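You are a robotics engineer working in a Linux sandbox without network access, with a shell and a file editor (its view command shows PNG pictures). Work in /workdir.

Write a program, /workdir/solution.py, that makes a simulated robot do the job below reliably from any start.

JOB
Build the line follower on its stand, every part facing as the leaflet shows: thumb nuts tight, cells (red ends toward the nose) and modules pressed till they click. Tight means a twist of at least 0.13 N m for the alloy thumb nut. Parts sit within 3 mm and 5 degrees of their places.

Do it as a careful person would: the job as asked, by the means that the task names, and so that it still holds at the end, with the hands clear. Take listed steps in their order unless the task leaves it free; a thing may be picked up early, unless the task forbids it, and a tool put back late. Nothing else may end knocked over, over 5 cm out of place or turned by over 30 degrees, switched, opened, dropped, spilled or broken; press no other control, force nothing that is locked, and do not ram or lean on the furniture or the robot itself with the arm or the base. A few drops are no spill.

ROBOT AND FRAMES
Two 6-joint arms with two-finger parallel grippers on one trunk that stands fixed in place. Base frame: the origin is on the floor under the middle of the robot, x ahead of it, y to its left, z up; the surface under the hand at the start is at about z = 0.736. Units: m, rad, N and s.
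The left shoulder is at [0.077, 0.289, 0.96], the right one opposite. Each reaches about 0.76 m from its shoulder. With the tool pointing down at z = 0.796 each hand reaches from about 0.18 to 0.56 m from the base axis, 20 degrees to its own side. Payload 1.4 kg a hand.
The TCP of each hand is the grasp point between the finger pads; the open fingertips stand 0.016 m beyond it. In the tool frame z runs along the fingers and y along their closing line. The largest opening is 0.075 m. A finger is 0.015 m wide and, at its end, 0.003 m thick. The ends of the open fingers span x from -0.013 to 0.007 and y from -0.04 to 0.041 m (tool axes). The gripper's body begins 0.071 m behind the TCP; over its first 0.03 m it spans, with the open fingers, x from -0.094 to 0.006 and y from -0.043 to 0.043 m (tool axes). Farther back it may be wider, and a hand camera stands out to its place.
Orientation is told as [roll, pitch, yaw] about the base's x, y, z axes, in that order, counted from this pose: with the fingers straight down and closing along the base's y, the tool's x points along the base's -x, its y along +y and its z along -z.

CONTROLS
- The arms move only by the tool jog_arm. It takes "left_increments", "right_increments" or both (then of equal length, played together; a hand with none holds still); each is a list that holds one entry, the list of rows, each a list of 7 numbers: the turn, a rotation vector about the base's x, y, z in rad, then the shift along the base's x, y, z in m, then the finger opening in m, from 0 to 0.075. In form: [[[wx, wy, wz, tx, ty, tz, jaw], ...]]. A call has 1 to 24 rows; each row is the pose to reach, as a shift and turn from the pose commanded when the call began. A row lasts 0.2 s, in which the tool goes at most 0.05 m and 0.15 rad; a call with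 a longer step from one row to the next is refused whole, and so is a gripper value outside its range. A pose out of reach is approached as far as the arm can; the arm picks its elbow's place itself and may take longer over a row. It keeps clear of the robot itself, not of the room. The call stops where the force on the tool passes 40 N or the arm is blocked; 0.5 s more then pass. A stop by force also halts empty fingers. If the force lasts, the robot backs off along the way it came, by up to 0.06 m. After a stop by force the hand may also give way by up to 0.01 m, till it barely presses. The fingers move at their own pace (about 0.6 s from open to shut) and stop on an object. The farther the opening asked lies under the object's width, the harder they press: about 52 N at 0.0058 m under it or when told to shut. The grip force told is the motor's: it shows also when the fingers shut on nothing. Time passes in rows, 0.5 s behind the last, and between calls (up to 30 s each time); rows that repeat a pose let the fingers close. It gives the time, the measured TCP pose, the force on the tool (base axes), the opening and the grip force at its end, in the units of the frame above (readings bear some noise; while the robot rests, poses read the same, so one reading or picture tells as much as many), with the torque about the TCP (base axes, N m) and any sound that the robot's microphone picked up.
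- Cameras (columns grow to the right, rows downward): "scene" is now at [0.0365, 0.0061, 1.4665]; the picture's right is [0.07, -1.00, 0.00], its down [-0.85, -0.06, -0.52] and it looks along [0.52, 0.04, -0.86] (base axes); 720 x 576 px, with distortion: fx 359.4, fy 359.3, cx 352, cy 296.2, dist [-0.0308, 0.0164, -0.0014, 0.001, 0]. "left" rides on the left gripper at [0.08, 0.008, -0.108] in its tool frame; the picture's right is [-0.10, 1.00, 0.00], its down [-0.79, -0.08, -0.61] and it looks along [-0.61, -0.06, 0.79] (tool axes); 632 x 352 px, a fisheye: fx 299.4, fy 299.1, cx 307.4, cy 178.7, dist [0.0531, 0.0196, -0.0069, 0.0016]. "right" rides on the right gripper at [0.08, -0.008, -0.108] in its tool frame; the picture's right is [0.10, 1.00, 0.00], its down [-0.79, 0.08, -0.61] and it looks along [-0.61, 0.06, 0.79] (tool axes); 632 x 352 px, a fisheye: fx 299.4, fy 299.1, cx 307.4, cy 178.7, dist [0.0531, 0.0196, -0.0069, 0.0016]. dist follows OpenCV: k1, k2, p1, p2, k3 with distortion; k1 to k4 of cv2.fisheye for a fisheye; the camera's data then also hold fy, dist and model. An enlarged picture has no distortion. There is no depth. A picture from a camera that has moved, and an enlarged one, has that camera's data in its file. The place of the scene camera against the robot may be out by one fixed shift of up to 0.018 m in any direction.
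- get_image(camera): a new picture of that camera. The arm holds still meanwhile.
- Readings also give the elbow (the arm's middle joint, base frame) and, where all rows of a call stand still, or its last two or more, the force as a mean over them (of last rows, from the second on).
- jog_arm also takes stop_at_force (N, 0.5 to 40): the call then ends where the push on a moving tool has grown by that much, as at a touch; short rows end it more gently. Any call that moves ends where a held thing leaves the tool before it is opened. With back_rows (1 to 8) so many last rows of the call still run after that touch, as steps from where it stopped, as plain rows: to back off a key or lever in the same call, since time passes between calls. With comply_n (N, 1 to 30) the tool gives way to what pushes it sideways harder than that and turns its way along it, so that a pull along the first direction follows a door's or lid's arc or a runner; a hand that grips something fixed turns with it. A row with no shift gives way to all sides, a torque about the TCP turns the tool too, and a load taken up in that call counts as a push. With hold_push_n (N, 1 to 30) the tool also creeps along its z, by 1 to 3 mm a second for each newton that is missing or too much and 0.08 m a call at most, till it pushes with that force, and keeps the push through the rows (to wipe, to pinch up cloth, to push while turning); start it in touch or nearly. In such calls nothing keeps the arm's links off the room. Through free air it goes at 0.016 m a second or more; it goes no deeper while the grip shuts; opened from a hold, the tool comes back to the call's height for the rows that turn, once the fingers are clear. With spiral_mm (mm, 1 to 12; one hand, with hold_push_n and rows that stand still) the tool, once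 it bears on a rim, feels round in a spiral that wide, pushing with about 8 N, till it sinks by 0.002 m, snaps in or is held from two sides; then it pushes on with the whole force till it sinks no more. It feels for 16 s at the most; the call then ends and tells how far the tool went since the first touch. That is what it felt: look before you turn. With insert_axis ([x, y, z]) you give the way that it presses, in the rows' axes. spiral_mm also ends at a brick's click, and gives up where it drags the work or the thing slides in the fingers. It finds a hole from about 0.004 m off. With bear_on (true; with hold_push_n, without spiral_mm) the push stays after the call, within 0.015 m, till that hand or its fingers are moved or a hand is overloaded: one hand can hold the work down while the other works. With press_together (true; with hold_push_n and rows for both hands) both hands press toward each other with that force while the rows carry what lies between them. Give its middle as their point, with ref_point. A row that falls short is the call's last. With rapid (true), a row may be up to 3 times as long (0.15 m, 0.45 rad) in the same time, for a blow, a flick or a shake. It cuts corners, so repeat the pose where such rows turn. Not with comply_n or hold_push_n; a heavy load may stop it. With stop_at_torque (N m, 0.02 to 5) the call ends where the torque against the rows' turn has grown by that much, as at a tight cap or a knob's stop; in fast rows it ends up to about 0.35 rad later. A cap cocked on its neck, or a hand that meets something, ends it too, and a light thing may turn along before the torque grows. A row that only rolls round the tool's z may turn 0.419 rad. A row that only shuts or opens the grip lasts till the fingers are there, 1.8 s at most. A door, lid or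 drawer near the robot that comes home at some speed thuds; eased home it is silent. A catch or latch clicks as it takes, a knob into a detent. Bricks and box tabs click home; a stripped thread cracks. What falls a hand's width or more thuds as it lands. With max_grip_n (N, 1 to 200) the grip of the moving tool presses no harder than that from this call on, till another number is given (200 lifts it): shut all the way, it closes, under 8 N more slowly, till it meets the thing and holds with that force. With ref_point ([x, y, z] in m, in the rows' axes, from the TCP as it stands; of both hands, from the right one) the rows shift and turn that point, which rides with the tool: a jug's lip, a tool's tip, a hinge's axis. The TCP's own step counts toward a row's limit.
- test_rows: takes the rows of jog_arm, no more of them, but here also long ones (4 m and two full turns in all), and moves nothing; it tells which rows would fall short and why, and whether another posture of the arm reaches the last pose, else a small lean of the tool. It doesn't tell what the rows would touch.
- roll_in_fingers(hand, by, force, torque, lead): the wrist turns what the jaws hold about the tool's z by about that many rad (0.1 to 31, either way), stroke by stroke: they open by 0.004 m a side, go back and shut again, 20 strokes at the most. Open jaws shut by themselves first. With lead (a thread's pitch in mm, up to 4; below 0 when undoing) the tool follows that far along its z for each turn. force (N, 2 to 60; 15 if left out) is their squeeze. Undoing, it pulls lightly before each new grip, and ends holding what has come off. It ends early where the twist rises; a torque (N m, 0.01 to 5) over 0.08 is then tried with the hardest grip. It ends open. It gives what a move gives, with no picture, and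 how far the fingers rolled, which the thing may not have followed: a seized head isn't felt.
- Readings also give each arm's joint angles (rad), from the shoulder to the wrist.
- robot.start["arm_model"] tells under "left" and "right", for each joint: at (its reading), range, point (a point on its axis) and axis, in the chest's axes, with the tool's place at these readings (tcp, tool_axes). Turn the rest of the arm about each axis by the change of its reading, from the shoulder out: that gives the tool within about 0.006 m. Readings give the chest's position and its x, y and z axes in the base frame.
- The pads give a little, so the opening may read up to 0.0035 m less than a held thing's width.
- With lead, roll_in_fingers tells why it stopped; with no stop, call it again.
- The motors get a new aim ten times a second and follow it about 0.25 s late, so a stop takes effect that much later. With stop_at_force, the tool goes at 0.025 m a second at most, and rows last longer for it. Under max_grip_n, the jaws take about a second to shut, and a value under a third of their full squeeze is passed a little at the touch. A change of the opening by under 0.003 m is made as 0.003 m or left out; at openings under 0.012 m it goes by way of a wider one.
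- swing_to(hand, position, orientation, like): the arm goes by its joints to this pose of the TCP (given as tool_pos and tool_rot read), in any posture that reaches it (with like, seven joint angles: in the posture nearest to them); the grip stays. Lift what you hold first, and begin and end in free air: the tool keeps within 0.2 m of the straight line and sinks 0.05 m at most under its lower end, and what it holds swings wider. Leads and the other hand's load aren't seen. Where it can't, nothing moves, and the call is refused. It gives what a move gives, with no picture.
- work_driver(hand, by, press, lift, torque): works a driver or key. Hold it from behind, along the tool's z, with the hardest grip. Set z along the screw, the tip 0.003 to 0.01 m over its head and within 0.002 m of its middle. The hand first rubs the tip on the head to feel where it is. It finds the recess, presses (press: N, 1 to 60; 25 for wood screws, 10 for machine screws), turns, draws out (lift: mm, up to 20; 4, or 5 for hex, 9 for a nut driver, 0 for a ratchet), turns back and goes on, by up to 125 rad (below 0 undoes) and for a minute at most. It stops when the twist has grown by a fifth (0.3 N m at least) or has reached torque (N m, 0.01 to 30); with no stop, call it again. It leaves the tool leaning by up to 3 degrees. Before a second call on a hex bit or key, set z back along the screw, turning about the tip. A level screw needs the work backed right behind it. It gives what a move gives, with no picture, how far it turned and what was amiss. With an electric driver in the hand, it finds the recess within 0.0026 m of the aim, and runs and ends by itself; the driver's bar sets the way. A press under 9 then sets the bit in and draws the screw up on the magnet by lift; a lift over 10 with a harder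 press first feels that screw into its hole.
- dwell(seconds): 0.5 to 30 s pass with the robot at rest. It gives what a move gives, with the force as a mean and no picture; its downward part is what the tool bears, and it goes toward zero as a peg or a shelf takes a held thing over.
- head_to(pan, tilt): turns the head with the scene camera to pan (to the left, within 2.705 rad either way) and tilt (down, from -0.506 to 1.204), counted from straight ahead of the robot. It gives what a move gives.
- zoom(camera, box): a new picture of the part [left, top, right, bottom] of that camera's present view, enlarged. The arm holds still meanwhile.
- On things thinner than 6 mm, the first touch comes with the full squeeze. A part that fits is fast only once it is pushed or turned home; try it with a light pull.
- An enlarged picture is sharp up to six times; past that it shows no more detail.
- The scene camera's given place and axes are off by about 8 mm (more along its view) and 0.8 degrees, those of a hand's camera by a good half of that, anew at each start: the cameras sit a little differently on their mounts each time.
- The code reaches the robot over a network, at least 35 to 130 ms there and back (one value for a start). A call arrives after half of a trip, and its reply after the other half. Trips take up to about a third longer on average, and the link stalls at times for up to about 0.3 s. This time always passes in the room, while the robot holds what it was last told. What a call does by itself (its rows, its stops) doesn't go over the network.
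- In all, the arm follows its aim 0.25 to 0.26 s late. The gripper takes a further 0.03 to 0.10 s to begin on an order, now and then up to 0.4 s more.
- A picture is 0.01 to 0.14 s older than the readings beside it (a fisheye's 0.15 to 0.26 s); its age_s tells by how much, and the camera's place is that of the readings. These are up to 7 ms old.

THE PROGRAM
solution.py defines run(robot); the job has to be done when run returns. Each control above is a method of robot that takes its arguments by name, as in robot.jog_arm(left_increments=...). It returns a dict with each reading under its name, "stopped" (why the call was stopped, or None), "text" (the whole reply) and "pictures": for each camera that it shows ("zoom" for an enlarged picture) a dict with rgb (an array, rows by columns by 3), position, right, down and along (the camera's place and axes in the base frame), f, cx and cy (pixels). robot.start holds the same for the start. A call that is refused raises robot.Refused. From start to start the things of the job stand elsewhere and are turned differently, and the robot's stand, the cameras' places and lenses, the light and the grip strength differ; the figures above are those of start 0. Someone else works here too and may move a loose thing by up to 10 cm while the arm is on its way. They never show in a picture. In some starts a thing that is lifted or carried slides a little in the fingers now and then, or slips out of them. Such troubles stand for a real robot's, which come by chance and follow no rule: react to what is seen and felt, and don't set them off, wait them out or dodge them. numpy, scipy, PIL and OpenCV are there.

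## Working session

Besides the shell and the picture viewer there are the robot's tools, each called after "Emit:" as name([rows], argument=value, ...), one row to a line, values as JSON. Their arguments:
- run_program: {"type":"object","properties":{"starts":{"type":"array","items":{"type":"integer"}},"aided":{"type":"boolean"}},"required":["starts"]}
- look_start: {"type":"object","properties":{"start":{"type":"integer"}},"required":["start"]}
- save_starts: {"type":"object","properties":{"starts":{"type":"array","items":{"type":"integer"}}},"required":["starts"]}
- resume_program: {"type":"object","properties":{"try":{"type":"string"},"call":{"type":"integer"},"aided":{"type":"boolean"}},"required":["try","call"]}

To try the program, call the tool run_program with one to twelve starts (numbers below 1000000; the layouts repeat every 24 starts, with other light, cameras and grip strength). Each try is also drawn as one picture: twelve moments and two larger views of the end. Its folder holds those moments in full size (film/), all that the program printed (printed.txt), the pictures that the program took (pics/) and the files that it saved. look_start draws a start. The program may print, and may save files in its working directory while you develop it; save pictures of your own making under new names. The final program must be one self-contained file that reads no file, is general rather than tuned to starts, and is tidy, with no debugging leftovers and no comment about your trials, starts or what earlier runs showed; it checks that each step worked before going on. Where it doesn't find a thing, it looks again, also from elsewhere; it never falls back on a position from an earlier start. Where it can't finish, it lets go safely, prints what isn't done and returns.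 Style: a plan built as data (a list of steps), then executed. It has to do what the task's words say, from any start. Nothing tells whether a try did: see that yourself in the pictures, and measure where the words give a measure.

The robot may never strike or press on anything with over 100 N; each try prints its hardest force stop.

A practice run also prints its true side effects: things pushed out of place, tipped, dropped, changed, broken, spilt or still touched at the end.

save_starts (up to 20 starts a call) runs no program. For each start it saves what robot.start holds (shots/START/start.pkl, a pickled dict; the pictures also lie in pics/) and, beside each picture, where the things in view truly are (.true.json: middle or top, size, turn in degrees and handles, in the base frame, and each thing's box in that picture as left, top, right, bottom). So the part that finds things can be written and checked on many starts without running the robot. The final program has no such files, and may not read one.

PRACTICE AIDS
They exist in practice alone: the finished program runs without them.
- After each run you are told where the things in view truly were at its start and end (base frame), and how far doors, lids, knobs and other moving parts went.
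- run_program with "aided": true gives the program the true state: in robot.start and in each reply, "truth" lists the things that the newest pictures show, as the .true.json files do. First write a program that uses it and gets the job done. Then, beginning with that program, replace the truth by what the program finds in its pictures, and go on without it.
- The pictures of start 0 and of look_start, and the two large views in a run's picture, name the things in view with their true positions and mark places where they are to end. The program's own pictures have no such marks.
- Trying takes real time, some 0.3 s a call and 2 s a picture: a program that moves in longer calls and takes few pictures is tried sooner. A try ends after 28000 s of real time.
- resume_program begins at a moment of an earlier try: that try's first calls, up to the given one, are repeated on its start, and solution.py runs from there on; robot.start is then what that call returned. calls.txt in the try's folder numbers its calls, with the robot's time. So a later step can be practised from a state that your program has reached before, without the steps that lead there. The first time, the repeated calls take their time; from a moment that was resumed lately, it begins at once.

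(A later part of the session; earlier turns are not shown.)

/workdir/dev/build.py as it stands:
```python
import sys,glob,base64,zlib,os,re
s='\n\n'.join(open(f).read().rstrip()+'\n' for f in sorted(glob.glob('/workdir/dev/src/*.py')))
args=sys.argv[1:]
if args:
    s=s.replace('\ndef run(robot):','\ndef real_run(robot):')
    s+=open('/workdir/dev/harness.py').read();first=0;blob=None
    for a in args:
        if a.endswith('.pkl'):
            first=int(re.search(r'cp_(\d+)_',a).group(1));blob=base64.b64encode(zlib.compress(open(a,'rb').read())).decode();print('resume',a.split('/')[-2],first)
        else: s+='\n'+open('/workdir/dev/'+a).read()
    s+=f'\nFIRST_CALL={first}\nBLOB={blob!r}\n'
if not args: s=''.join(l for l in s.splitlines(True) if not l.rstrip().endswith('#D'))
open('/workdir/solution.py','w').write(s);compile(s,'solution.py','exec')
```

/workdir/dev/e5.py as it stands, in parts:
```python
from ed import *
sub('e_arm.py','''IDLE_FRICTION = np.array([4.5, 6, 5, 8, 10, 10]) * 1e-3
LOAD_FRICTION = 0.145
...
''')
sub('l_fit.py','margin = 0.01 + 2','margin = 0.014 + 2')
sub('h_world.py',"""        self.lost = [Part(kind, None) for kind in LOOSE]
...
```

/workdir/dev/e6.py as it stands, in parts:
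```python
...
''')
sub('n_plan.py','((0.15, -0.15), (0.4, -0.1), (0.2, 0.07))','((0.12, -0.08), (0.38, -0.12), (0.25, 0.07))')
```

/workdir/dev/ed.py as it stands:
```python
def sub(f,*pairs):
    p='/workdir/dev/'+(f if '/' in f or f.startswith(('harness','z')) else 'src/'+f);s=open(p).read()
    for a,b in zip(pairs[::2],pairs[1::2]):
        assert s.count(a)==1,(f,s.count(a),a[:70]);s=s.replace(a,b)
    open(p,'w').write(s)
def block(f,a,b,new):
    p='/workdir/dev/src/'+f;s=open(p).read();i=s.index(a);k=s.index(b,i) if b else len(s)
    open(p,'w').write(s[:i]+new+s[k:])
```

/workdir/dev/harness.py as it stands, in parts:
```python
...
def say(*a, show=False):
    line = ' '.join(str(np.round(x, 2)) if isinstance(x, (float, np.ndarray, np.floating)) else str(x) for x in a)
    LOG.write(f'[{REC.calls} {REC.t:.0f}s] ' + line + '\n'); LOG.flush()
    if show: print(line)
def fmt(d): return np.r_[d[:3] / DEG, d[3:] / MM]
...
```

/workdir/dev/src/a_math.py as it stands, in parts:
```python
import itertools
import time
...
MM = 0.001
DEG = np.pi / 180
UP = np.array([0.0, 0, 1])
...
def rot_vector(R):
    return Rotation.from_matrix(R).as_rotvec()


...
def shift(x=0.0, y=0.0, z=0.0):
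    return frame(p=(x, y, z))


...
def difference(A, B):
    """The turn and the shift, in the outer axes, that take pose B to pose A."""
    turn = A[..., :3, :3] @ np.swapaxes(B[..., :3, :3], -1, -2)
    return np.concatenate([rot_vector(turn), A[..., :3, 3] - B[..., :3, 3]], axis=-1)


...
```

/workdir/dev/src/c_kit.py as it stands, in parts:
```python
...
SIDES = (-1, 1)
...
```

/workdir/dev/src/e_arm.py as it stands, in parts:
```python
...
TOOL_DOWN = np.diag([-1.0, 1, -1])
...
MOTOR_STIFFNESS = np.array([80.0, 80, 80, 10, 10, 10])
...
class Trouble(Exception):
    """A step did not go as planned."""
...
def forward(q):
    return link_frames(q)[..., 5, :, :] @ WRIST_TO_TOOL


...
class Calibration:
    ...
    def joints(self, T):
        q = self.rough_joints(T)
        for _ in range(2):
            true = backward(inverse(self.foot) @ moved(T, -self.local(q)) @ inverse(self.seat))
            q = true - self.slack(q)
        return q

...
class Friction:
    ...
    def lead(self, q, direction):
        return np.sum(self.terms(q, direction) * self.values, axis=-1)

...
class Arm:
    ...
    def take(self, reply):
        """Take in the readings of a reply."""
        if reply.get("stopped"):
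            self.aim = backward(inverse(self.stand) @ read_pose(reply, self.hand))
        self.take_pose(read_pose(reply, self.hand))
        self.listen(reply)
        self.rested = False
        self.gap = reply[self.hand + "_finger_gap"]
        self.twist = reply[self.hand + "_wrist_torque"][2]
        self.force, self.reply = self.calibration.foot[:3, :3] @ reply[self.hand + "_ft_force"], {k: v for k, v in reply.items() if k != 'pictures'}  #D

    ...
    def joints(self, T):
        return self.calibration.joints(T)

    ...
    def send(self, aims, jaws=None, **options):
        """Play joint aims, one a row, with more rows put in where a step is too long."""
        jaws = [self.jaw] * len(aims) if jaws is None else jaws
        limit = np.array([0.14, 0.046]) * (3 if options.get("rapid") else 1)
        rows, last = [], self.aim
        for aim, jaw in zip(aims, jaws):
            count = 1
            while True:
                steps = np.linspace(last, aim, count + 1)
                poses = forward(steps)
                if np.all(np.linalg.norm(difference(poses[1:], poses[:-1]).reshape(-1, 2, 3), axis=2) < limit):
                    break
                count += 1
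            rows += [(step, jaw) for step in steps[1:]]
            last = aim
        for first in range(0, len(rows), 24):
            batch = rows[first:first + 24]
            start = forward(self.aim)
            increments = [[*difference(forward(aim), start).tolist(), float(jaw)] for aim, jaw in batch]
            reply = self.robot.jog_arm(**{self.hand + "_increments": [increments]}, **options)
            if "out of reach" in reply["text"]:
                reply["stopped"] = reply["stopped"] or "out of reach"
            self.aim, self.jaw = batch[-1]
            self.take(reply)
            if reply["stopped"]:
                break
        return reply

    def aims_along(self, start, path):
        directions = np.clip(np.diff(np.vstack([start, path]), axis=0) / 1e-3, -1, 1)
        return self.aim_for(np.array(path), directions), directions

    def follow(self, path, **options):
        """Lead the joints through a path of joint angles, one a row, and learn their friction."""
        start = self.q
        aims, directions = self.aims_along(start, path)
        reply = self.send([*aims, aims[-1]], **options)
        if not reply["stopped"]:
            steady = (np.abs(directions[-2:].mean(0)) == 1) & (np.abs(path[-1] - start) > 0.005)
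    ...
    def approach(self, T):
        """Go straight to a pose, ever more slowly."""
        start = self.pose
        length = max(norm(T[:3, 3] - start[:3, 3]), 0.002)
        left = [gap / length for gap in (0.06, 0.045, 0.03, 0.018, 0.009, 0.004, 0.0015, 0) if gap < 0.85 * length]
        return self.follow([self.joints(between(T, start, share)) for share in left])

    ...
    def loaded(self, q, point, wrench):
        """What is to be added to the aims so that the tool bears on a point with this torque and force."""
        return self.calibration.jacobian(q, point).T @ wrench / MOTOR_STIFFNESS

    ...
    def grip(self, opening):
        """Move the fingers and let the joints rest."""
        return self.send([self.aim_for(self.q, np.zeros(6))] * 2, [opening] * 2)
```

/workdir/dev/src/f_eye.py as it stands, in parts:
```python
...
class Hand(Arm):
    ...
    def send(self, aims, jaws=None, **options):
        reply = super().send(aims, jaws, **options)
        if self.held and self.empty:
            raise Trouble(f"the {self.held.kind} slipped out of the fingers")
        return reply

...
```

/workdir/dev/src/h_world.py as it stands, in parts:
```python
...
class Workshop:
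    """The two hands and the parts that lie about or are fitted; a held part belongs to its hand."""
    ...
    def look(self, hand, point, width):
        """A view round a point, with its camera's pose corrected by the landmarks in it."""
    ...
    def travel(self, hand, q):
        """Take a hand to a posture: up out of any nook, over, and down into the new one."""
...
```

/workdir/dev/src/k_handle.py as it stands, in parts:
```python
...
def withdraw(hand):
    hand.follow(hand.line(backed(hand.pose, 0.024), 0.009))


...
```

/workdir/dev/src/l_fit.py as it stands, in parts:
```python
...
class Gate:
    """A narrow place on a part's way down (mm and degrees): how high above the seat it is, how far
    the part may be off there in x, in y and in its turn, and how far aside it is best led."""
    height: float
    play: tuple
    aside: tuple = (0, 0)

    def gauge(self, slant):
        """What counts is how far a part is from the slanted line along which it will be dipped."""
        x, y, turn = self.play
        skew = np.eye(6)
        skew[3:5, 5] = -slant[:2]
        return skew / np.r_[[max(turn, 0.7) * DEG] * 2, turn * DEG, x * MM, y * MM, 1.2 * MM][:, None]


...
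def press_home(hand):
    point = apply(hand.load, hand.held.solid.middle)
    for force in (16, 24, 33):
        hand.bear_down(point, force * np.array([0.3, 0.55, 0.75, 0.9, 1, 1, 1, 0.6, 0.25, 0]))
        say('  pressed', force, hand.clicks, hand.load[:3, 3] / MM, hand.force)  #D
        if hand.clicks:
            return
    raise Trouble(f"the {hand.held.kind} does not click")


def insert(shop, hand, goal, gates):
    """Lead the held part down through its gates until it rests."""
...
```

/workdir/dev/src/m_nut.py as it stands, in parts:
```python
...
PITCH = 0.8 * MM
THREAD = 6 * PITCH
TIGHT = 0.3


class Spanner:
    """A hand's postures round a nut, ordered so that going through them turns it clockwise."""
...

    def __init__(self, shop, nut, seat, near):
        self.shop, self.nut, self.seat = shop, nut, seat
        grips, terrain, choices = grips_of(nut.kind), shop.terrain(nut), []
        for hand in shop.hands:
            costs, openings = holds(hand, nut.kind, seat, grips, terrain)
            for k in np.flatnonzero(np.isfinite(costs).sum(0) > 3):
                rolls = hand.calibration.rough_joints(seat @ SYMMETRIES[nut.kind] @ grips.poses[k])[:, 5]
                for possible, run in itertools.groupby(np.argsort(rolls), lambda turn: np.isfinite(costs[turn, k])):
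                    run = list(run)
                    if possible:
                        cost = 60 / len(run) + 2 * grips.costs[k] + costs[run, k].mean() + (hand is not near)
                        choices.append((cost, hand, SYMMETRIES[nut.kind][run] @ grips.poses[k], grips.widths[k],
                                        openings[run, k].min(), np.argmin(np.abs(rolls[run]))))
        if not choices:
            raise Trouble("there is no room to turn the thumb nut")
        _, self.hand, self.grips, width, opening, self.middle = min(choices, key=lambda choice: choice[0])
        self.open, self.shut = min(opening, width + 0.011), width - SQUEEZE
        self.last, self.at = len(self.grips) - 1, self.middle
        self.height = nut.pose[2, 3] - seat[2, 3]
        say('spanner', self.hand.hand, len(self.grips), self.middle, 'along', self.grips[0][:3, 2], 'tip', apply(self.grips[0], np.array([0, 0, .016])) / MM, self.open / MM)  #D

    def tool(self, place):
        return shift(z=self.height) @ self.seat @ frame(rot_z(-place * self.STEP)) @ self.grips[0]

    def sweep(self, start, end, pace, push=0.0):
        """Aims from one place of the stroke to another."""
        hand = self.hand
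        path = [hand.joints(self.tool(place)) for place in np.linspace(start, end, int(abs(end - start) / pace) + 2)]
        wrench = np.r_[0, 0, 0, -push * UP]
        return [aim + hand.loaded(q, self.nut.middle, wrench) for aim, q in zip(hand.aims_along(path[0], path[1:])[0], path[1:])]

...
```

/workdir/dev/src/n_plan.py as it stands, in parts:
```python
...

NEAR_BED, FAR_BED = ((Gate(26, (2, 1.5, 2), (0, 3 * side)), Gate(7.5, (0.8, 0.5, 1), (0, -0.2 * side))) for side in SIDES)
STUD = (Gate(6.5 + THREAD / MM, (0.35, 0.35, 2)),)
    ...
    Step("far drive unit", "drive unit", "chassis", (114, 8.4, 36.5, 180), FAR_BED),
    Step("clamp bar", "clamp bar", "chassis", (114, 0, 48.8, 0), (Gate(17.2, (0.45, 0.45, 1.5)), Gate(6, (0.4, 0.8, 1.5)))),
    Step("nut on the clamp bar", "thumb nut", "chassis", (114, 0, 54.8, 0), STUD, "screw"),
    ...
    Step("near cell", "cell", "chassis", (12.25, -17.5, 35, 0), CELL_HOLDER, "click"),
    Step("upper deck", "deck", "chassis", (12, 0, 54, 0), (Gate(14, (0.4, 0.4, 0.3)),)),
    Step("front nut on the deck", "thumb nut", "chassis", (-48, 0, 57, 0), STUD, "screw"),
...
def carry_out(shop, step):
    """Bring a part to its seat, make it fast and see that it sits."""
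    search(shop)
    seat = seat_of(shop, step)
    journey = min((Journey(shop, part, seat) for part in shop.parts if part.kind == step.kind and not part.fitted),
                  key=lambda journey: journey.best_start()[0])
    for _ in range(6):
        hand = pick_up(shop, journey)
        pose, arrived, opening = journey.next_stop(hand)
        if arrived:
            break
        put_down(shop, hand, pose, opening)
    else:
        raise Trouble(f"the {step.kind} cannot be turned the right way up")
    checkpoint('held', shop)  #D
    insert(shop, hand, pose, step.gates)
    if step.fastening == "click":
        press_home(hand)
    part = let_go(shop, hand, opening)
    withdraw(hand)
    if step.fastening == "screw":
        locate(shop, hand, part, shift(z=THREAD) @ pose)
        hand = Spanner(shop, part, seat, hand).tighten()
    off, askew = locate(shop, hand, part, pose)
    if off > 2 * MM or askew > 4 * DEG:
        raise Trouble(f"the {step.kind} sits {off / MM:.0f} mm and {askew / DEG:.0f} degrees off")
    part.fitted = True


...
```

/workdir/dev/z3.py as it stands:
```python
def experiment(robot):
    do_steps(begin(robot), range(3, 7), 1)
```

View /workdir/pics/m1.png

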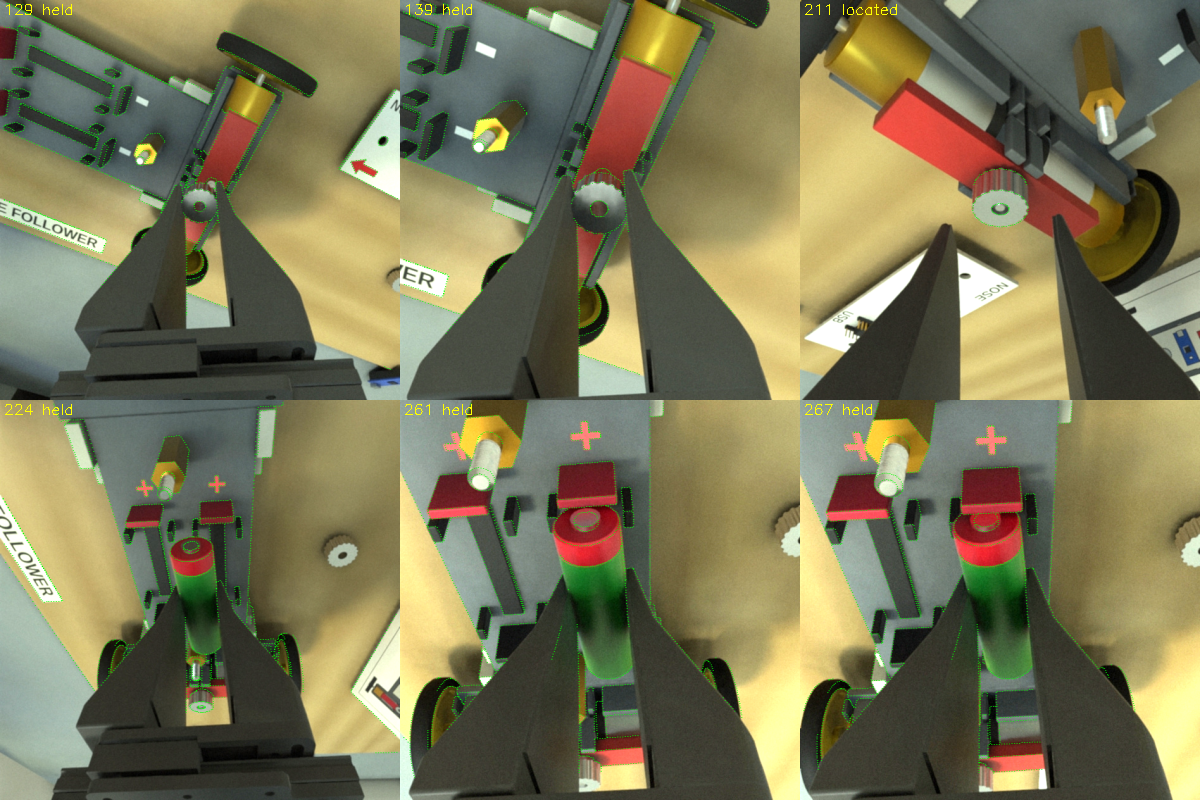

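```bash
cd /workdir/dev; cat > z4.py <<'EOF'
def experiment(robot):
    shop = Workshop(robot); h = shop.hands[0]
    q0 = h.q.copy()
    def offset(tag):
        lags = []
        for s in (1, -1):
            h.send([q0 - s * 0.12, q0 - s * 0.06, q0 - s * 0.02, q0, q0], rapid=True); lags.append(q0 - h.motors)
        say(tag, np.mean(lags, 0) / MM, show=True)
    def swing(q):
        T = h.stand @ forward(q); t = REC.t; m = h.motors
        r = robot.swing_to(hand='left', position=T[:3, 3].tolist(), orientation=Rotation.from_matrix(T[:3, :3] @ TOOL_DOWN).as_euler('xyz').tolist(), like=list(h.reply['left_joint angles']))
        h.aim = q; h.take(r); say('swing', REC.t - t, (h.motors - m) / MM, (q - h.motors) / MM, r['stopped'], r['text'].splitlines()[-1], list(r['pictures']), show=True)
    offset('start'); offset('again')
    swing(q0); offset('swung'); offset('again')
    for k in range(2):
        r = h.send([q0 + np.array([0.2, 0, 0, 0, 0, 1.0]) * s for s in np.linspace(0.1, 1, 10)], stop_at_torque=0.02, **({'stop_at_force': 0.5} if k else {}))
        say(r['stopped'], show=True)
        offset('stopped')
        swing(h.motors); offset('swung')
EOF
python build.py z4.py
```

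```text
(no output)
```

Emit:
run_program(starts=[12], aided=true)

```text
start 12: the program ran to its end; ended at 36 s after 22 calls; force stops 0; side effects: none; picture: runs/025_start12/film.png
truly, at the start (base frame, m): drive unit middle [0.47, 0.47, 0.778], turned -82.0 degrees; drive unit middle [0.484, 0.371, 0.778], turned -82.0 degrees; clamp bar middle [0.422, 0.541, 0.761], turned -82.0 degrees; upper deck middle [0.598, -0.106, 0.762], turned -82.0 degrees; lithium cell middle [0.395, 0.635, 0.743], turned 73.0 degrees; line sensor middle [0.446, -0.031, 0.753], turned -82.0 degrees; lithium cell middle [0.587, 0.363, 0.755], turned 76.0 degrees; line sensor middle [0.651, -0.199, 0.753], turned -152.0 degrees; alloy thumb nut middle [0.594, 0.145, 0.752], turned -96.0 degrees; alloy thumb nut middle [0.513, -0.158, 0.752], turned -167.0 degrees; alloy thumb nut middle [0.367, -0.098, 0.74], turned -113.0 degrees; controller board middle [0.412, -0.262, 0.749], turned -88.0 degrees; driver module middle [0.569, -0.238, 0.755], turned -52.0 degrees; buzzer module middle [0.556, -0.177, 0.755], turned -75.0 degrees; range sensor middle [0.483, -0.277, 0.754], turned -78.0 degrees
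truly, at the end (base frame, m): drive unit middle [0.47, 0.47, 0.778], turned -82.0 degrees; drive unit middle [0.484, 0.371, 0.778], turned -82.0 degrees; clamp bar middle [0.422, 0.541, 0.761], turned -82.0 degrees; upper deck middle [0.598, -0.106, 0.762], turned -82.0 degrees; lithium cell middle [0.395, 0.635, 0.743], turned 73.0 degrees; line sensor middle [0.446, -0.031, 0.753], turned -82.0 degrees; lithium cell middle [0.587, 0.363, 0.755], turned 76.0 degrees; line sensor middle [0.651, -0.199, 0.753], turned -152.0 degrees; alloy thumb nut middle [0.594, 0.145, 0.752], turned -96.0 degrees; alloy thumb nut middle [0.513, -0.158, 0.752], turned -167.0 degrees; alloy thumb nut middle [0.367, -0.098, 0.74], turned -113.0 degrees; controller board middle [0.412, -0.262, 0.749], turned -88.0 degrees; driver module middle [0.569, -0.238, 0.755], turned -52.0 degrees; buzzer module middle [0.556, -0.177, 0.755], turned -75.0 degrees; range sensor middle [0.483, -0.277, 0.754], turned -78.0 degrees
start [ 1.75 -1.86  0.31  0.4  -0.09  0.31]
again [-2.83  0.42 -7.08  1.69 -0.77 -3.2 ]
swing 0.8 [-1.89  0.15 -6.65 -0.47 -1.83 -3.83] [ -7.98 -11.72 -15.24  -6.28  -9.78  -9.83] None head pan, tilt: [0.304, 0.96] []
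swung [ 1.98  1.14 -8.43  3.92  1.06  2.61]
again [ 1.47 -3.95 -0.09 -2.35 -0.88  0.62]
None
stopped [-1.29 -5.04  7.09 -6.45  0.71 -1.67]
swing 0.8 [ 2.05  0.81 -0.05  0.54  1.52  0.06] [-2.05 -0.81  0.05 -0.54 -1.52 -0.06] None head pan, tilt: [0.304, 0.96] []
swung [ 1.04 -0.58 -5.69  3.74 -0.78  0.65]
stopped in row 1 (left hand): the force on the tool changed by as much as was asked; the commanded pose now lies on the row's line, as far along as the tool got
stopped [ 3.16  0.01 -2.1  -0.77 -1.18 14.28]
swing 0.8 [ 1.18  1.57 -0.07  1.32  0.25  0.14] [-1.18 -1.57  0.07 -1.32 -0.25 -0.14] None head pan, tilt: [0.304, 0.96] []
swung [ 2.92 -2.76  1.53 -0.35  0.88  1.5 ]
calls 22 sim 36 real 20
```

```bash
cd /workdir/dev; cat > z4.py <<'EOF'
def experiment(robot):
    shop = Workshop(robot); h = shop.hands[0]
    q0 = h.q.copy()
    def swing(q):
        T = h.stand @ forward(q)
        r = robot.swing_to(hand='left', position=T[:3, 3].tolist(), orientation=Rotation.from_matrix(T[:3, :3] @ TOOL_DOWN).as_euler('xyz').tolist(), like=list(h.reply['left_joint angles']))
        h.aim = q; h.take(r)
    for name, go in (('swing', swing), ('jog', lambda q: h.send([q, q]))):
        t = REC.t
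        for s in (1, -1):
            lags = []
            for k in range(7):
                go(q0 - s * 0.05); go(q0); lags.append(q0 - h.motors)
            say(name, s, np.mean(lags, 0) / MM, np.std(lags, 0) / MM, show=True)
        say((REC.t - t) / 28, show=True)
    for k in range(6):
        m = h.motors; swing(q0 - 0.002 * k); say((h.motors - m) / MM, show=True)
EOF
python build.py z4.py
```

```text
(no output)
```

Emit:
run_program(starts=[12], aided=true)

```text
start 12: the program ran to its end; ended at 62 s after 63 calls; force stops 0; side effects: none; picture: runs/026_start12/film.png
truly, at the start (base frame, m): drive unit middle [0.47, 0.47, 0.778], turned -82.0 degrees; drive unit middle [0.484, 0.371, 0.778], turned -82.0 degrees; clamp bar middle [0.422, 0.541, 0.761], turned -82.0 degrees; upper deck middle [0.598, -0.106, 0.762], turned -82.0 degrees; lithium cell middle [0.395, 0.635, 0.743], turned 73.0 degrees; line sensor middle [0.446, -0.031, 0.753], turned -82.0 degrees; lithium cell middle [0.587, 0.363, 0.755], turned 76.0 degrees; line sensor middle [0.651, -0.199, 0.753], turned -152.0 degrees; alloy thumb nut middle [0.594, 0.145, 0.752], turned -96.0 degrees; alloy thumb nut middle [0.513, -0.158, 0.752], turned -167.0 degrees; alloy thumb nut middle [0.367, -0.098, 0.74], turned -113.0 degrees; controller board middle [0.412, -0.262, 0.749], turned -88.0 degrees; driver module middle [0.569, -0.238, 0.755], turned -52.0 degrees; buzzer module middle [0.556, -0.177, 0.755], turned -75.0 degrees; range sensor middle [0.483, -0.277, 0.754], turned -78.0 degrees
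truly, at the end (base frame, m): drive unit middle [0.47, 0.47, 0.778], turned -82.0 degrees; drive unit middle [0.484, 0.371, 0.778], turned -82.0 degrees; clamp bar middle [0.422, 0.541, 0.761], turned -82.0 degrees; upper deck middle [0.598, -0.106, 0.762], turned -82.0 degrees; lithium cell middle [0.395, 0.635, 0.743], turned 73.0 degrees; line sensor middle [0.446, -0.031, 0.753], turned -82.0 degrees; lithium cell middle [0.587, 0.363, 0.755], turned 76.0 degrees; line sensor middle [0.651, -0.199, 0.753], turned -152.0 degrees; alloy thumb nut middle [0.594, 0.145, 0.752], turned -96.0 degrees; alloy thumb nut middle [0.513, -0.158, 0.752], turned -167.0 degrees; alloy thumb nut middle [0.367, -0.098, 0.74], turned -113.0 degrees; controller board middle [0.412, -0.262, 0.749], turned -88.0 degrees; driver module middle [0.569, -0.238, 0.755], turned -52.0 degrees; buzzer module middle [0.556, -0.177, 0.755], turned -75.0 degrees; range sensor middle [0.483, -0.277, 0.754], turned -78.0 degrees
swing 1 [ 5.61 11.75 10.89 14.62 15.05 15.34] [1.56 2.62 3.76 2.7  1.67 1.71]
swing -1 [ -6.05 -17.35 -14.43 -12.83 -15.26 -16.71] [1.42 1.72 1.43 1.15 1.2  1.27]
0.88
jog 1 [ 6.18 10.41 11.7   8.52 10.8  12.5 ] [1.94 3.8  3.72 1.66 1.81 1.94]
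jog -1 [ -6.19 -13.1  -13.92  -9.74 -11.28  -9.88] [1.74 2.6  2.67 3.18 2.1  1.86]
1.18
[ 0.49 -0.1  -0.29  0.38  0.05 -1.51]
[-0.21 -0.22 -1.78 -0.82 -0.22 -0.18]
[-6.25 -1.58 -4.39  0.77 -6.01 -3.27]
[-1.17 -0.46 -5.52  0.58 -3.28 -0.14]
[-1.37 -0.56  0.17 -2.17 -2.96 -5.36]
[-1.13 -5.65 -0.92 -3.41  0.54 -1.05]
calls 63 sim 62 real 36
```

```bash
cd /workdir/dev; cat > /tmp/e.py <<'EOF'
import sys;sys.path.insert(0,'/workdir/dev')
from ed import *
sub('e_arm.py',
'''        self.gap = reply[self.hand + "_finger_gap"]
        self.twist = reply[self.hand + "_wrist_torque"][2]
''','''        self.gap, self.angles = reply[self.hand + "_finger_gap"], list(reply[self.hand + "_joint angles"])
        self.twist = reply[self.hand + "_wrist_torque"][2]  #D
''',
'''            if reply["stopped"]:
                break
        return reply
''','''            if reply["stopped"]:
                self.regain_aim()
                break
        return reply

    def regain_aim(self):
        """After a stop the motors' aim is known only roughly; a swing to the present pose sets it anew."""
        pose = self.stand @ forward(self.aim)
        turn = Rotation.from_matrix(pose[:3, :3] @ TOOL_DOWN).as_euler("xyz")
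        with contextlib.suppress(self.robot.Refused):
            self.take(self.robot.swing_to(hand=self.hand, position=pose[:3, 3].tolist(),
                                          orientation=turn.tolist(), like=self.angles))
            say('  regained', (self.aim - self.motors) / MM)  #D
''')
sub('a_math.py','import itertools','import contextlib\nimport itertools')
block('m_nut.py','    def sweep(',None,'''    def sweep(self, places, push=0.0):
        """Aims that lead from the present place of the stroke through others."""
        hand = self.hand
        start, *path = (hand.joints(self.tool(place)) for place in (self.at, *places))
        wrench = np.r_[0, 0, 0, -push * UP]
        return [aim + hand.loaded(q, self.nut.middle, wrench) for aim, q in zip(hand.aims_along(start, path)[0], path)]

    def briskly(self, end):
        shares = np.linspace(0, 1, int(abs(end - self.at) / 1.5) + 3)[1:]
        return self.at + (end - self.at) * np.sin(shares * np.pi / 2)

    def stroke(self, start, end=None):
        """Open, go back, shut and, if an end is given, turn the nut briskly."""
        back = [self.hand.aim, *self.sweep(self.briskly(start))]
        self.at = start
        turn = [] if end is None else self.sweep(self.briskly(end), PUSH)
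        self.hand.send(back + back[-1:] + turn, [self.open] * len(back) + [self.shut] * (len(turn) + 1), rapid=True)
        self.advance()

    def advance(self):
        turn = self.hand.pose[:3, :3] @ self.tool(self.last / 2)[:3, :3].T
        place = self.last / 2 - rot_vector(turn)[2] / self.STEP
        self.height = max(0.0, self.height - (place - self.at) * self.STEP / (2 * np.pi) * PITCH)
        self.at = place
        say('  stroke', place, self.height / MM, 'gap', self.hand.gap / MM, 'twist', self.hand.twist, self.torque, fmt(difference(self.hand.pose, self.tool(place)))[3:])  #D
        if self.hand.gap < self.shut + 0.003:
            raise Trouble("the fingers have lost the thumb nut")

    @property
    def torque(self):
        """The twist on the nut shows in how far the wrist is held back from its aim."""
        hand = self.hand
        lag = hand.aim - hand.motors - hand.friction.lead(hand.q, np.ones(6))
        return lag[5] * MOTOR_STIFFNESS[5] / (1 + hand.friction.values[5, 1])

    def resists(self):
        """With a new grip, try a short turn: a tight nut holds the hand back."""
        self.stroke(max(0, min(self.middle, self.last - 1)))
        for step in (0.25, 0.3, 0.3):
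            self.hand.send(self.sweep([self.at + step], PUSH) * 2)
            self.advance()
        return self.torque > TIGHT

    def tighten(self):
        hand = self.hand
        hand.jaw = self.open
        self.shop.travel(hand, hand.joints(shift(z=0.02) @ self.tool(self.at)))
        self.shop.look(hand, self.nut.middle, 0.2)
        hand.approach(self.tool(self.at))
        while self.height > 0.4 * PITCH:
            self.stroke(0, min(self.last, (self.height / PITCH - 0.25) * 2 * np.pi / self.STEP))
        for _ in range(int(4 * 2 * np.pi / self.STEP / self.last)):
            self.stroke(0)
            reply = hand.send(self.sweep(np.arange(0.5, self.last + 0.1, 0.5), PUSH), stop_at_torque=0.18)
            self.advance()
            if (reply["stopped"] or self.torque > TIGHT) and self.resists():
                hand.grip(self.open)
                withdraw(hand)
                return hand
        raise Trouble("the thumb nut does not get tight")
''')
sub('m_nut.py','TIGHT = 0.3\n','TIGHT = 0.28\nPUSH = 1.5\n','def __init__(self, shop, nut, seat, near):\n        self.shop, self.nut, self.seat = shop, nut, seat',
 'def __init__(self, shop, nut, seat, height, near):\n        self.shop, self.nut, self.seat, self.height = shop, nut, seat, height',
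 '        self.height = nut.pose[2, 3] - seat[2, 3]\n','')
sub('l_fit.py','''    """A narrow place on a part's way down (mm and degrees): how high above the seat it is, how far
    the part may be off there in x, in y and in its turn, and how far aside it is best led."""
    height: float
    play: tuple
''','''    """A narrow place on a part's way down (mm and degrees): how high above the seat it is, how far
    the part may be off there along x and y and turned about each axis, and how far aside it is best led."""
    height: float
    play: tuple
    turns: tuple
''','''        x, y, turn = self.play
''','','''np.r_[[max(turn, 0.7) * DEG] * 2, turn * DEG, x * MM, y * MM, 1.2 * MM][:, None]''','''np.r_[np.radians(self.turns), np.multiply([*self.play, 1.2], MM)][:, None]''',
'(16, 24, 33)','(16, 24, 33, 33)')
block('n_plan.py','NEAR_BED,','PLAN = ','''NEAR_BED, FAR_BED = ((Gate(26, (2, 1.5), (2, 2, 2), (0, 3 * side)), Gate(7.5, (0.8, 0.5), (1, 3, 1), (0, -0.2 * side)))
                     for side in SIDES)
BAR_POSTS = (Gate(17.2, (0.45, 0.45), (1.5, 1.5, 1.5)), Gate(6, (0.4, 0.8), (1.5, 1.5, 1.5)))
STUD = (Gate(6.5, (0.4, 0.4), (2, 2, 6)),)
CELL_HOLDER = (Gate(15, (0.5, 1.5), (4, 1.5, 1.5), (-0.7, 0)), Gate(9, (0.3, 0.8), (4, 1, 1), (0.2, 0)))
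TWO_STUDS = (Gate(14, (0.4, 0.4), (0.7, 0.7, 0.3)),)
SOCKET = (Gate(3.5, (0.35, 0.8), (1.2, 1.2, 1.2)),)

''')
sub('n_plan.py','(Gate(17.2, (0.45, 0.45, 1.5)), Gate(6, (0.4, 0.8, 1.5))))','BAR_POSTS)','(Gate(14, (0.4, 0.4, 0.3)),))','TWO_STUDS)',
'    insert(shop, hand, pose, step.gates)\n','    insert(shop, hand, shift(z=THREAD * (step.fastening == "screw")) @ pose, step.gates)\n',
'Spanner(shop, part, seat, hand)','Spanner(shop, part, seat, THREAD, hand)')
EOF
python /tmp/e.py
python build.py z2.py z3.py ../runs/023_start12/cp_0119_after2.pkl
```

```text
resume 023_start12 119
```

Emit:
resume_program(try="023_start12", call=119, aided=true)

```text
start 12: the program ran to its end; ended at 513 s after 188 calls; force stops 0; side effects: none; picture: runs/027_start12/film.png
truly, at the start (base frame, m): drive unit middle [0.47, 0.47, 0.778], turned -82.0 degrees; drive unit middle [0.484, 0.371, 0.778], turned -82.0 degrees; clamp bar middle [0.422, 0.541, 0.761], turned -82.0 degrees; upper deck middle [0.598, -0.106, 0.762], turned -82.0 degrees; lithium cell middle [0.395, 0.635, 0.743], turned 73.0 degrees; line sensor middle [0.446, -0.031, 0.753], turned -82.0 degrees; lithium cell middle [0.587, 0.363, 0.755], turned 76.0 degrees; line sensor middle [0.651, -0.199, 0.753], turned -152.0 degrees; alloy thumb nut middle [0.594, 0.145, 0.752], turned -96.0 degrees; alloy thumb nut middle [0.513, -0.158, 0.752], turned -167.0 degrees; alloy thumb nut middle [0.367, -0.098, 0.74], turned -113.0 degrees; controller board middle [0.412, -0.262, 0.749], turned -88.0 degrees; driver module middle [0.569, -0.238, 0.755], turned -52.0 degrees; buzzer module middle [0.556, -0.177, 0.755], turned -75.0 degrees; range sensor middle [0.483, -0.277, 0.754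], turned -78.0 degrees
truly, at the end (base frame, m): drive unit middle [0.552, 0.047, 0.782], turned 97.0 degrees; drive unit middle [0.47, 0.035, 0.782], turned -82.0 degrees; clamp bar middle [0.511, 0.041, 0.797], turned -82.0 degrees; upper deck middle [0.598, -0.105, 0.762], turned -82.0 degrees; lithium cell middle [0.515, 0.145, 0.782], turned -82.0 degrees; line sensor middle [0.446, -0.031, 0.753], turned -82.0 degrees; lithium cell middle [0.48, 0.14, 0.781], turned -82.0 degrees; line sensor middle [0.651, -0.199, 0.753], turned -152.0 degrees; alloy thumb nut middle [0.594, 0.145, 0.752], turned -96.0 degrees; alloy thumb nut middle [0.513, -0.158, 0.752], turned -167.0 degrees; alloy thumb nut middle [0.511, 0.041, 0.806], turned 87.0 degrees; controller board middle [0.41, -0.263, 0.748], turned -85.0 degrees; driver module middle [0.569, -0.238, 0.755], turned -52.0 degrees; buzzer module middle [0.556, -0.177, 0.755], turned -75.0 degrees; range sensor middle [0.483, -0.277, 0.754], turned -78.0 degrees; robot chassis middle [0.496, 0.154, 0.783], turned -82.0 degrees
TROUBLE 5 the cell sits 2 mm and 0 degrees off
calls 307 sim 513 real 621
```

```bash
cd /workdir/dev; ./L 027 140 | grep -v "nudge\|look\| held" | head -120
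```

```text
[119 195s] === STEP 3 nut on the clamp bar
[119 195s] start thumb nut 1.33 left width 17.8 33.8 along [-0.04 0.17 -0.98] tip [-0.48 1.79 2.75] 1
[120 200s] travel left 17 to [228.83 -165.02 33.46] miss [-0.61 0.2 0.68 -2.81 -1.13 -3.2] None
[122 200s] study [231.45 -162.98 -5.84] [('thum', 0, -136, 271, 0.64), ('thum', 0, -136, 271, 0.64)]
[122 200s] found off by [-0.01 0. 0.7 0.76 -0.09 -0.01]
[123 202s] at grip [0.02 0.43 0.09 -2.15 0.77 -0.69]
[124 204s] settled [0.59 0.38 -0.11 -0.67 0.23 -0.02] [-3.15 -0.2 -0.48]
[125 204s] gripped 16.8 of 17.8 41.8
[127 206s] stop 0.06 True [114. 0. 60.8] tilt 0.0 along [-0.09 0.16 -0.98] 33.8
[128 209s] travel left 8 to [109.95 0.85 97.92] miss [-0.29 0.03 0.34 -3.95 0.46 -2.39] None
[135 215s] line up [0.39 -0.31 1.84 -0.49 1.3 -0.77] [0.19 -0.15 0.31 -0.8 3.65 -0.64]
[140 220s] line up [0.37 -0.99 4.29 -0.67 -0.43 -4.38] [0.18 -0.5 0.72 0.68 1.15 -3.65]
[145 224s] line up [0.43 -1.22 3.3 0.92 0.6 -2.71] [0.22 -0.61 0.55 3.76 2.86 -2.26]
[150 230s] dipped [0.17 -0.03 0.64 0.36 0.04 1.82] gate 6.5 [1.21 -0.15 2.49]
[151 231s] down [0.06 -0.09 0.52 0.32 0.39 0.01] [4.66 3.33 -0.93]
[154 234s] located thumb nut 0.93 [-0.51 0.04 -0.04 -0.29 -0.13 0.]
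[154 234s] spanner left 10 5 along [-0.17 0.3 -0.94] tip [-0.39 0.67 2.46] 28.8
[155 238s] travel left 11 to [111.37 -1.16 99.58] miss [0.59 -0.12 0.08 0.7 2.17 2.49] None
[158 244s] stroke 8.92 4.5 gap 16.6 twist 0.07 0.21 [1.51 -0.11 -0.61]
[159 249s] stroke 8.92 4.21 gap 16.0 twist 0.06 0.22 [2.44 -0.18 0.07]
[160 255s] stroke 8.93 3.91 gap 16.0 twist 0.08 0.19 [1.91 -0.25 -0.11]
[161 261s] stroke 8.99 3.61 gap 15.8 twist 0.07 0.04 [2.85 -0.01 -0.44]
[162 266s] stroke 8.99 3.31 gap 16.4 twist 0.07 0.05 [2.09 0.01 -0.23]
[163 272s] stroke 8.91 3.01 gap 16.6 twist 0.07 0.24 [2.57 0.12 -0.11]
[164 277s] stroke 8.99 2.71 gap 16.8 twist 0.08 0.05 [2.3 0.11 -0.15]
[165 282s] stroke 8.92 2.41 gap 16.6 twist 0.02 0.23 [1.8 -0.08 0.01]
[166 288s] stroke 8.92 2.12 gap 16.0 twist 0.09 0.23 [2.42 0.07 -0.41]
[167 293s] stroke 8.92 1.82 gap 16.0 twist 0.08 0.2 [1.44 -0.02 0.19]
[168 299s] stroke 8.91 1.52 gap 16.0 twist 0.09 0.24 [1.53 0.43 -0.57]
[169 304s] stroke 8.96 1.22 gap 16.0 twist 0.08 0.11 [1.42 0.64 -0.03]
[170 310s] stroke 9.0 0.92 gap 15.8 twist 0.07 0.01 [1.83 -0.07 0.08]
[171 315s] stroke 8.91 0.63 gap 16.0 twist 0.1 0.23 [1.42 0.07 0.03]
[172 321s] stroke 8.94 0.33 gap 16.2 twist 0.12 0.16 [1.81 0.29 -0.15]
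[173 325s] stroke 3.76 0.2 gap 16.4 twist 0.08 0.2 [-1.23 2.53 0.31]
[174 327s] stroke 0.01 0.2 gap 16.0 twist -0.11 -0.18 [0.15 1.29 -0.09]
[175 333s] stroke 8.88 0.0 gap 16.0 twist 0.06 0.3 [2.77 -0.33 -0.17]
[176 336s] stroke 5.02 0.0 gap 16.0 twist -0.08 -0.2 [0.09 -0.19 0.73]
[177 336s] stroke 5.23 0.0 gap 16.0 twist 0.06 0.1 [0.21 -0.52 0.41]
[178 337s] stroke 5.5 0.0 gap 16.0 twist 0.07 0.06 [0.12 -0.4 0.29]
[179 338s] stroke 5.79 0.0 gap 16.0 twist 0.08 0.02 [0.29 -0.13 0.36]
[180 341s] stroke 0.02 0.0 gap 16.0 twist -0.09 -0.2 [0.64 0.9 -0.18]
[181 348s] stroke 8.92 0.0 gap 15.8 twist 0.17 0.22 [1.75 0.05 -0.77]
[182 351s] stroke 0.0 0.0 gap 16.0 twist 0.01 -0.17 [0.64 1.6 0.74]
[183 353s] SOUND stopped in row 4 (left hand): the torque grew by the amount asked; the commanded pose is now the measured one
[184 353s] regained [0.19 -0.95 2.27 -3.71 3.27 11.93]
[184 353s] stroke 1.28 0.0 gap 16.0 twist 0.11 0.02 [0.76 0.03 0.74]
[185 356s] stroke 4.91 0.0 gap 16.2 twist 0.23 0.19 [-0.24 -0.67 2.3]
[186 356s] stroke 5.06 0.0 gap 16.2 twist 0.23 0.23 [-0.18 -0.76 2.32]
[187 357s] stroke 5.25 0.0 gap 16.2 twist 0.25 0.24 [-0.21 -0.61 2.33]
[188 358s] stroke 5.43 0.0 gap 16.2 twist 0.28 0.27 [-0.09 -0.9 2.09]
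[189 361s] stroke 0.06 0.0 gap 16.8 twist -0.19 -0.31 [0.04 2.4 -0.2]
[190 363s] SOUND stopped in row 5 (left hand): the torque grew by the amount asked; the commanded pose is now the measured one
[191 364s] regained [-0.11 0.58 -0.69 0.15 -0.03 4.47]
[191 364s] stroke 1.79 0.0 gap 15.6 twist 0.06 -0.04 [0.62 2.1 0.19]
[192 366s] stroke 4.92 0.0 gap 15.6 twist 0.19 0.17 [0.63 -0.02 1.13]
[193 367s] stroke 5.09 0.0 gap 15.6 twist 0.28 0.18 [0.67 0.07 1.07]
[194 368s] stroke 5.29 0.0 gap 15.6 twist 0.28 0.24 [0.75 0.1 1.04]
[195 369s] stroke 5.47 0.0 gap 15.6 twist 0.26 0.27 [0.94 -0.12 1.11]
[196 371s] stroke 0.04 0.0 gap 16.4 twist -0.09 -0.26 [0.58 1.88 0.]
[197 372s] SOUND stopped in row 3 (left hand): the torque grew by the amount asked; the commanded pose is now the measured one
[198 373s] regained [-0.06 -1.61 4.08 -8.26 3.43 33.23]
[198 373s] stroke 0.37 0.0 gap 16.2 twist 0.2 0.21 [0.8 0.13 0.5]
[199 376s] stroke 4.95 0.0 gap 16.6 twist 0.16 0.11 [0.54 -0.02 0.26]
[200 377s] stroke 5.16 0.0 gap 16.6 twist 0.16 0.08 [0.89 0.23 0.22]
[201 378s] stroke 5.48 0.0 gap 16.0 twist 0.09 -0.01 [1.57 0.44 -0.03]
[202 379s] stroke 5.73 0.0 gap 15.8 twist 0.14 0.11 [2.16 0.59 0.]
[203 382s] stroke 0.04 0.0 gap 16.0 twist -0.18 -0.3 [-0.56 2.55 -0.41]
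[204 383s] SOUND stopped in row 3 (left hand): the torque grew by the amount asked; the commanded pose is now the measured one
[205 384s] regained [-0.29 1.57 -2.5 -1.52 1.38 16.21]
[205 384s] stroke 0.31 0.0 gap 15.8 twist 0.11 0.06 [-0.1 1.98 -0.11]
[206 386s] stroke 4.92 0.0 gap 16.8 twist 0.24 0.17 [0.19 -0.71 -0.17]
[207 387s] stroke 5.09 0.0 gap 16.8 twist 0.22 0.19 [0.55 -0.54 -0.33]
[208 388s] stroke 5.32 0.0 gap 16.6 twist 0.17 0.16 [0.81 -0.25 -0.3]
[209 389s] stroke 5.58 0.0 gap 16.4 twist 0.15 0.1 [1.2 -0.18 0.08]
[210 391s] stroke 0.08 0.0 gap 15.6 twist -0.24 -0.36 [-0.17 2.34 -0.01]
[211 392s] SOUND stopped in row 3 (left hand): the torque grew by the amount asked; the commanded pose is now the measured one
[212 393s] regained [-0.23 -0.41 1.37 -4.91 2.11 15.88]
[212 393s] stroke 0.39 0.0 gap 15.6 twist 0.11 0.06 [-0.06 1.71 0.3]
[213 396s] stroke 4.9 0.0 gap 16.8 twist 0.29 0.22 [0.72 -0.37 -0.19]
[214 396s] stroke 5.04 0.0 gap 16.8 twist 0.3 0.25 [0.83 -0.24 -0.24]
[215 397s] stroke 5.25 0.0 gap 16.8 twist 0.24 0.2 [1.06 -0.15 -0.27]
[216 398s] stroke 5.49 0.0 gap 16.8 twist 0.24 0.15 [1.44 0.13 -0.22]
[217 401s] stroke 0.12 0.0 gap 16.0 twist -0.36 -0.45 [0.42 1.62 -0.32]
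[218 402s] SOUND stopped in row 4 (left hand): the torque grew by the amount asked; the commanded pose is now the measured one
[219 403s] regained [-0.63 -3.28 6.9 -6.9 0.71 10.7]
[219 403s] stroke 0.51 0.0 gap 16.0 twist 0.01 0.01 [0.69 0.75 -0.57]
[220 405s] stroke 4.89 0.0 gap 16.8 twist 0.3 0.24 [-0.36 -1.57 1.26]
[221 406s] stroke 5.04 0.0 gap 16.8 twist 0.27 0.22 [-0.35 -1.45 1.21]
[222 407s] stroke 5.26 0.0 gap 16.8 twist 0.22 0.18 [-0.13 -1.33 1.24]
[223 408s] stroke 5.51 0.0 gap 16.8 twist 0.2 0.12 [-0.04 -1.04 1.06]
[224 411s] stroke 0.1 0.0 gap 16.0 twist -0.3 -0.4 [0.45 1.16 0.21]
[225 412s] SOUND stopped in row 4 (left hand): the torque grew by the amount asked; the commanded pose is now the measured one
[226 413s] regained [-0.25 -1.47 3.81 -6.95 2.89 20.65]
[226 413s] stroke 0.53 0.0 gap 15.8 twist 0.08 0.1 [0.32 1.03 0.32]
[227 415s] stroke 4.87 0.0 gap 16.8 twist 0.32 0.28 [0.23 -0.82 1.11]
[228 416s] stroke 5.0 0.0 gap 16.8 twist 0.32 0.28 [0.29 -0.79 1.26]
[229 417s] stroke 5.19 0.0 gap 16.8 twist 0.31 0.24 [0.37 -0.67 1.09]
[230 418s] stroke 5.38 0.0 gap 16.8 twist 0.26 0.24 [0.54 -0.64 1.21]
[231 420s] SOUND out of reach
[232 420s] regained [0.72 0.1 -0.19 0.11 0.25 0.67]
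[232 420s] stroke 5.4 0.0 gap 28.8 twist 0.0 -0.08 [0.31 -0.77 1.23]
[233 422s] SOUND stopped in row 6 (left hand): the torque grew by the amount asked; the commanded pose is now the measured one
[234 423s] regained [0.32 -2.28 4.37 -2.82 -2.86 -18.52]
[234 423s] stroke 3.63 0.06 gap 15.6 twist -0.13 -0.25 [-0.87 1.2 1.82]
[235 425s] stroke 4.85 0.06 gap 16.6 twist 0.43 0.32 [-0.28 -1.09 0.27]
[236 426s] stroke 4.97 0.06 gap 16.6 twist 0.35 0.29 [-0.23 -1.27 0.23]
[237 427s] stroke 5.11 0.06 gap 16.6 twist 0.39 0.34 [-0.22 -1.1 0.17]
[238 428s] stroke 5.26 0.05 gap 16.6 twist 0.38 0.34 [-0.09 -0.96 0.11]
[241 430s] located thumb nut 0.97 [-0.45 0.34 0.06 -0. 0.11 -0.43]
[241 430s] TRUTH thumb [113.6 -0.9 60.5] y168 t0 chass [-0.4 -0.1 37.5] y0 t0
[241 430s] done 3 236 s 122 calls
[241 430s] === STEP 4 far cell
[241 430s] start cell 1.16 left width 18.0 34.0 along [-0.18 0.03 -0.98] tip [-0.12 -3.28 3.91] 1
[242 436s] travel left 19 to [-486.66 -33.86 37.88] miss [-0.4 -0.3 -0.57 1.13 -0.76 0.16] None
[244 436s] study [-490.93 -33.64 -2.9] [('cell', 142, 2196, 995, 0.82), ('cell', 142, 2196, 995, 0.82), ('cell', 142, 2197, 996, 0.83), ('ce
[244 436s] found off by [0. 0.02 -0.46 -0.19 0.77 0.04]
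[245 439s] at grip [0.43 -0.11 0.09 -1.97 0.65 1.08]
[246 440s] settled [0.51 -0.44 0.05 -0.79 0.61 0.41] [-2.27 2.71 0.02]
[247 441s] gripped 17.2 of 18.0 45.0
[249 442s] stop 0.04 True [12. 17.5 35.] tilt 140.0 along [0.16 0. -0.99] 34.0
```

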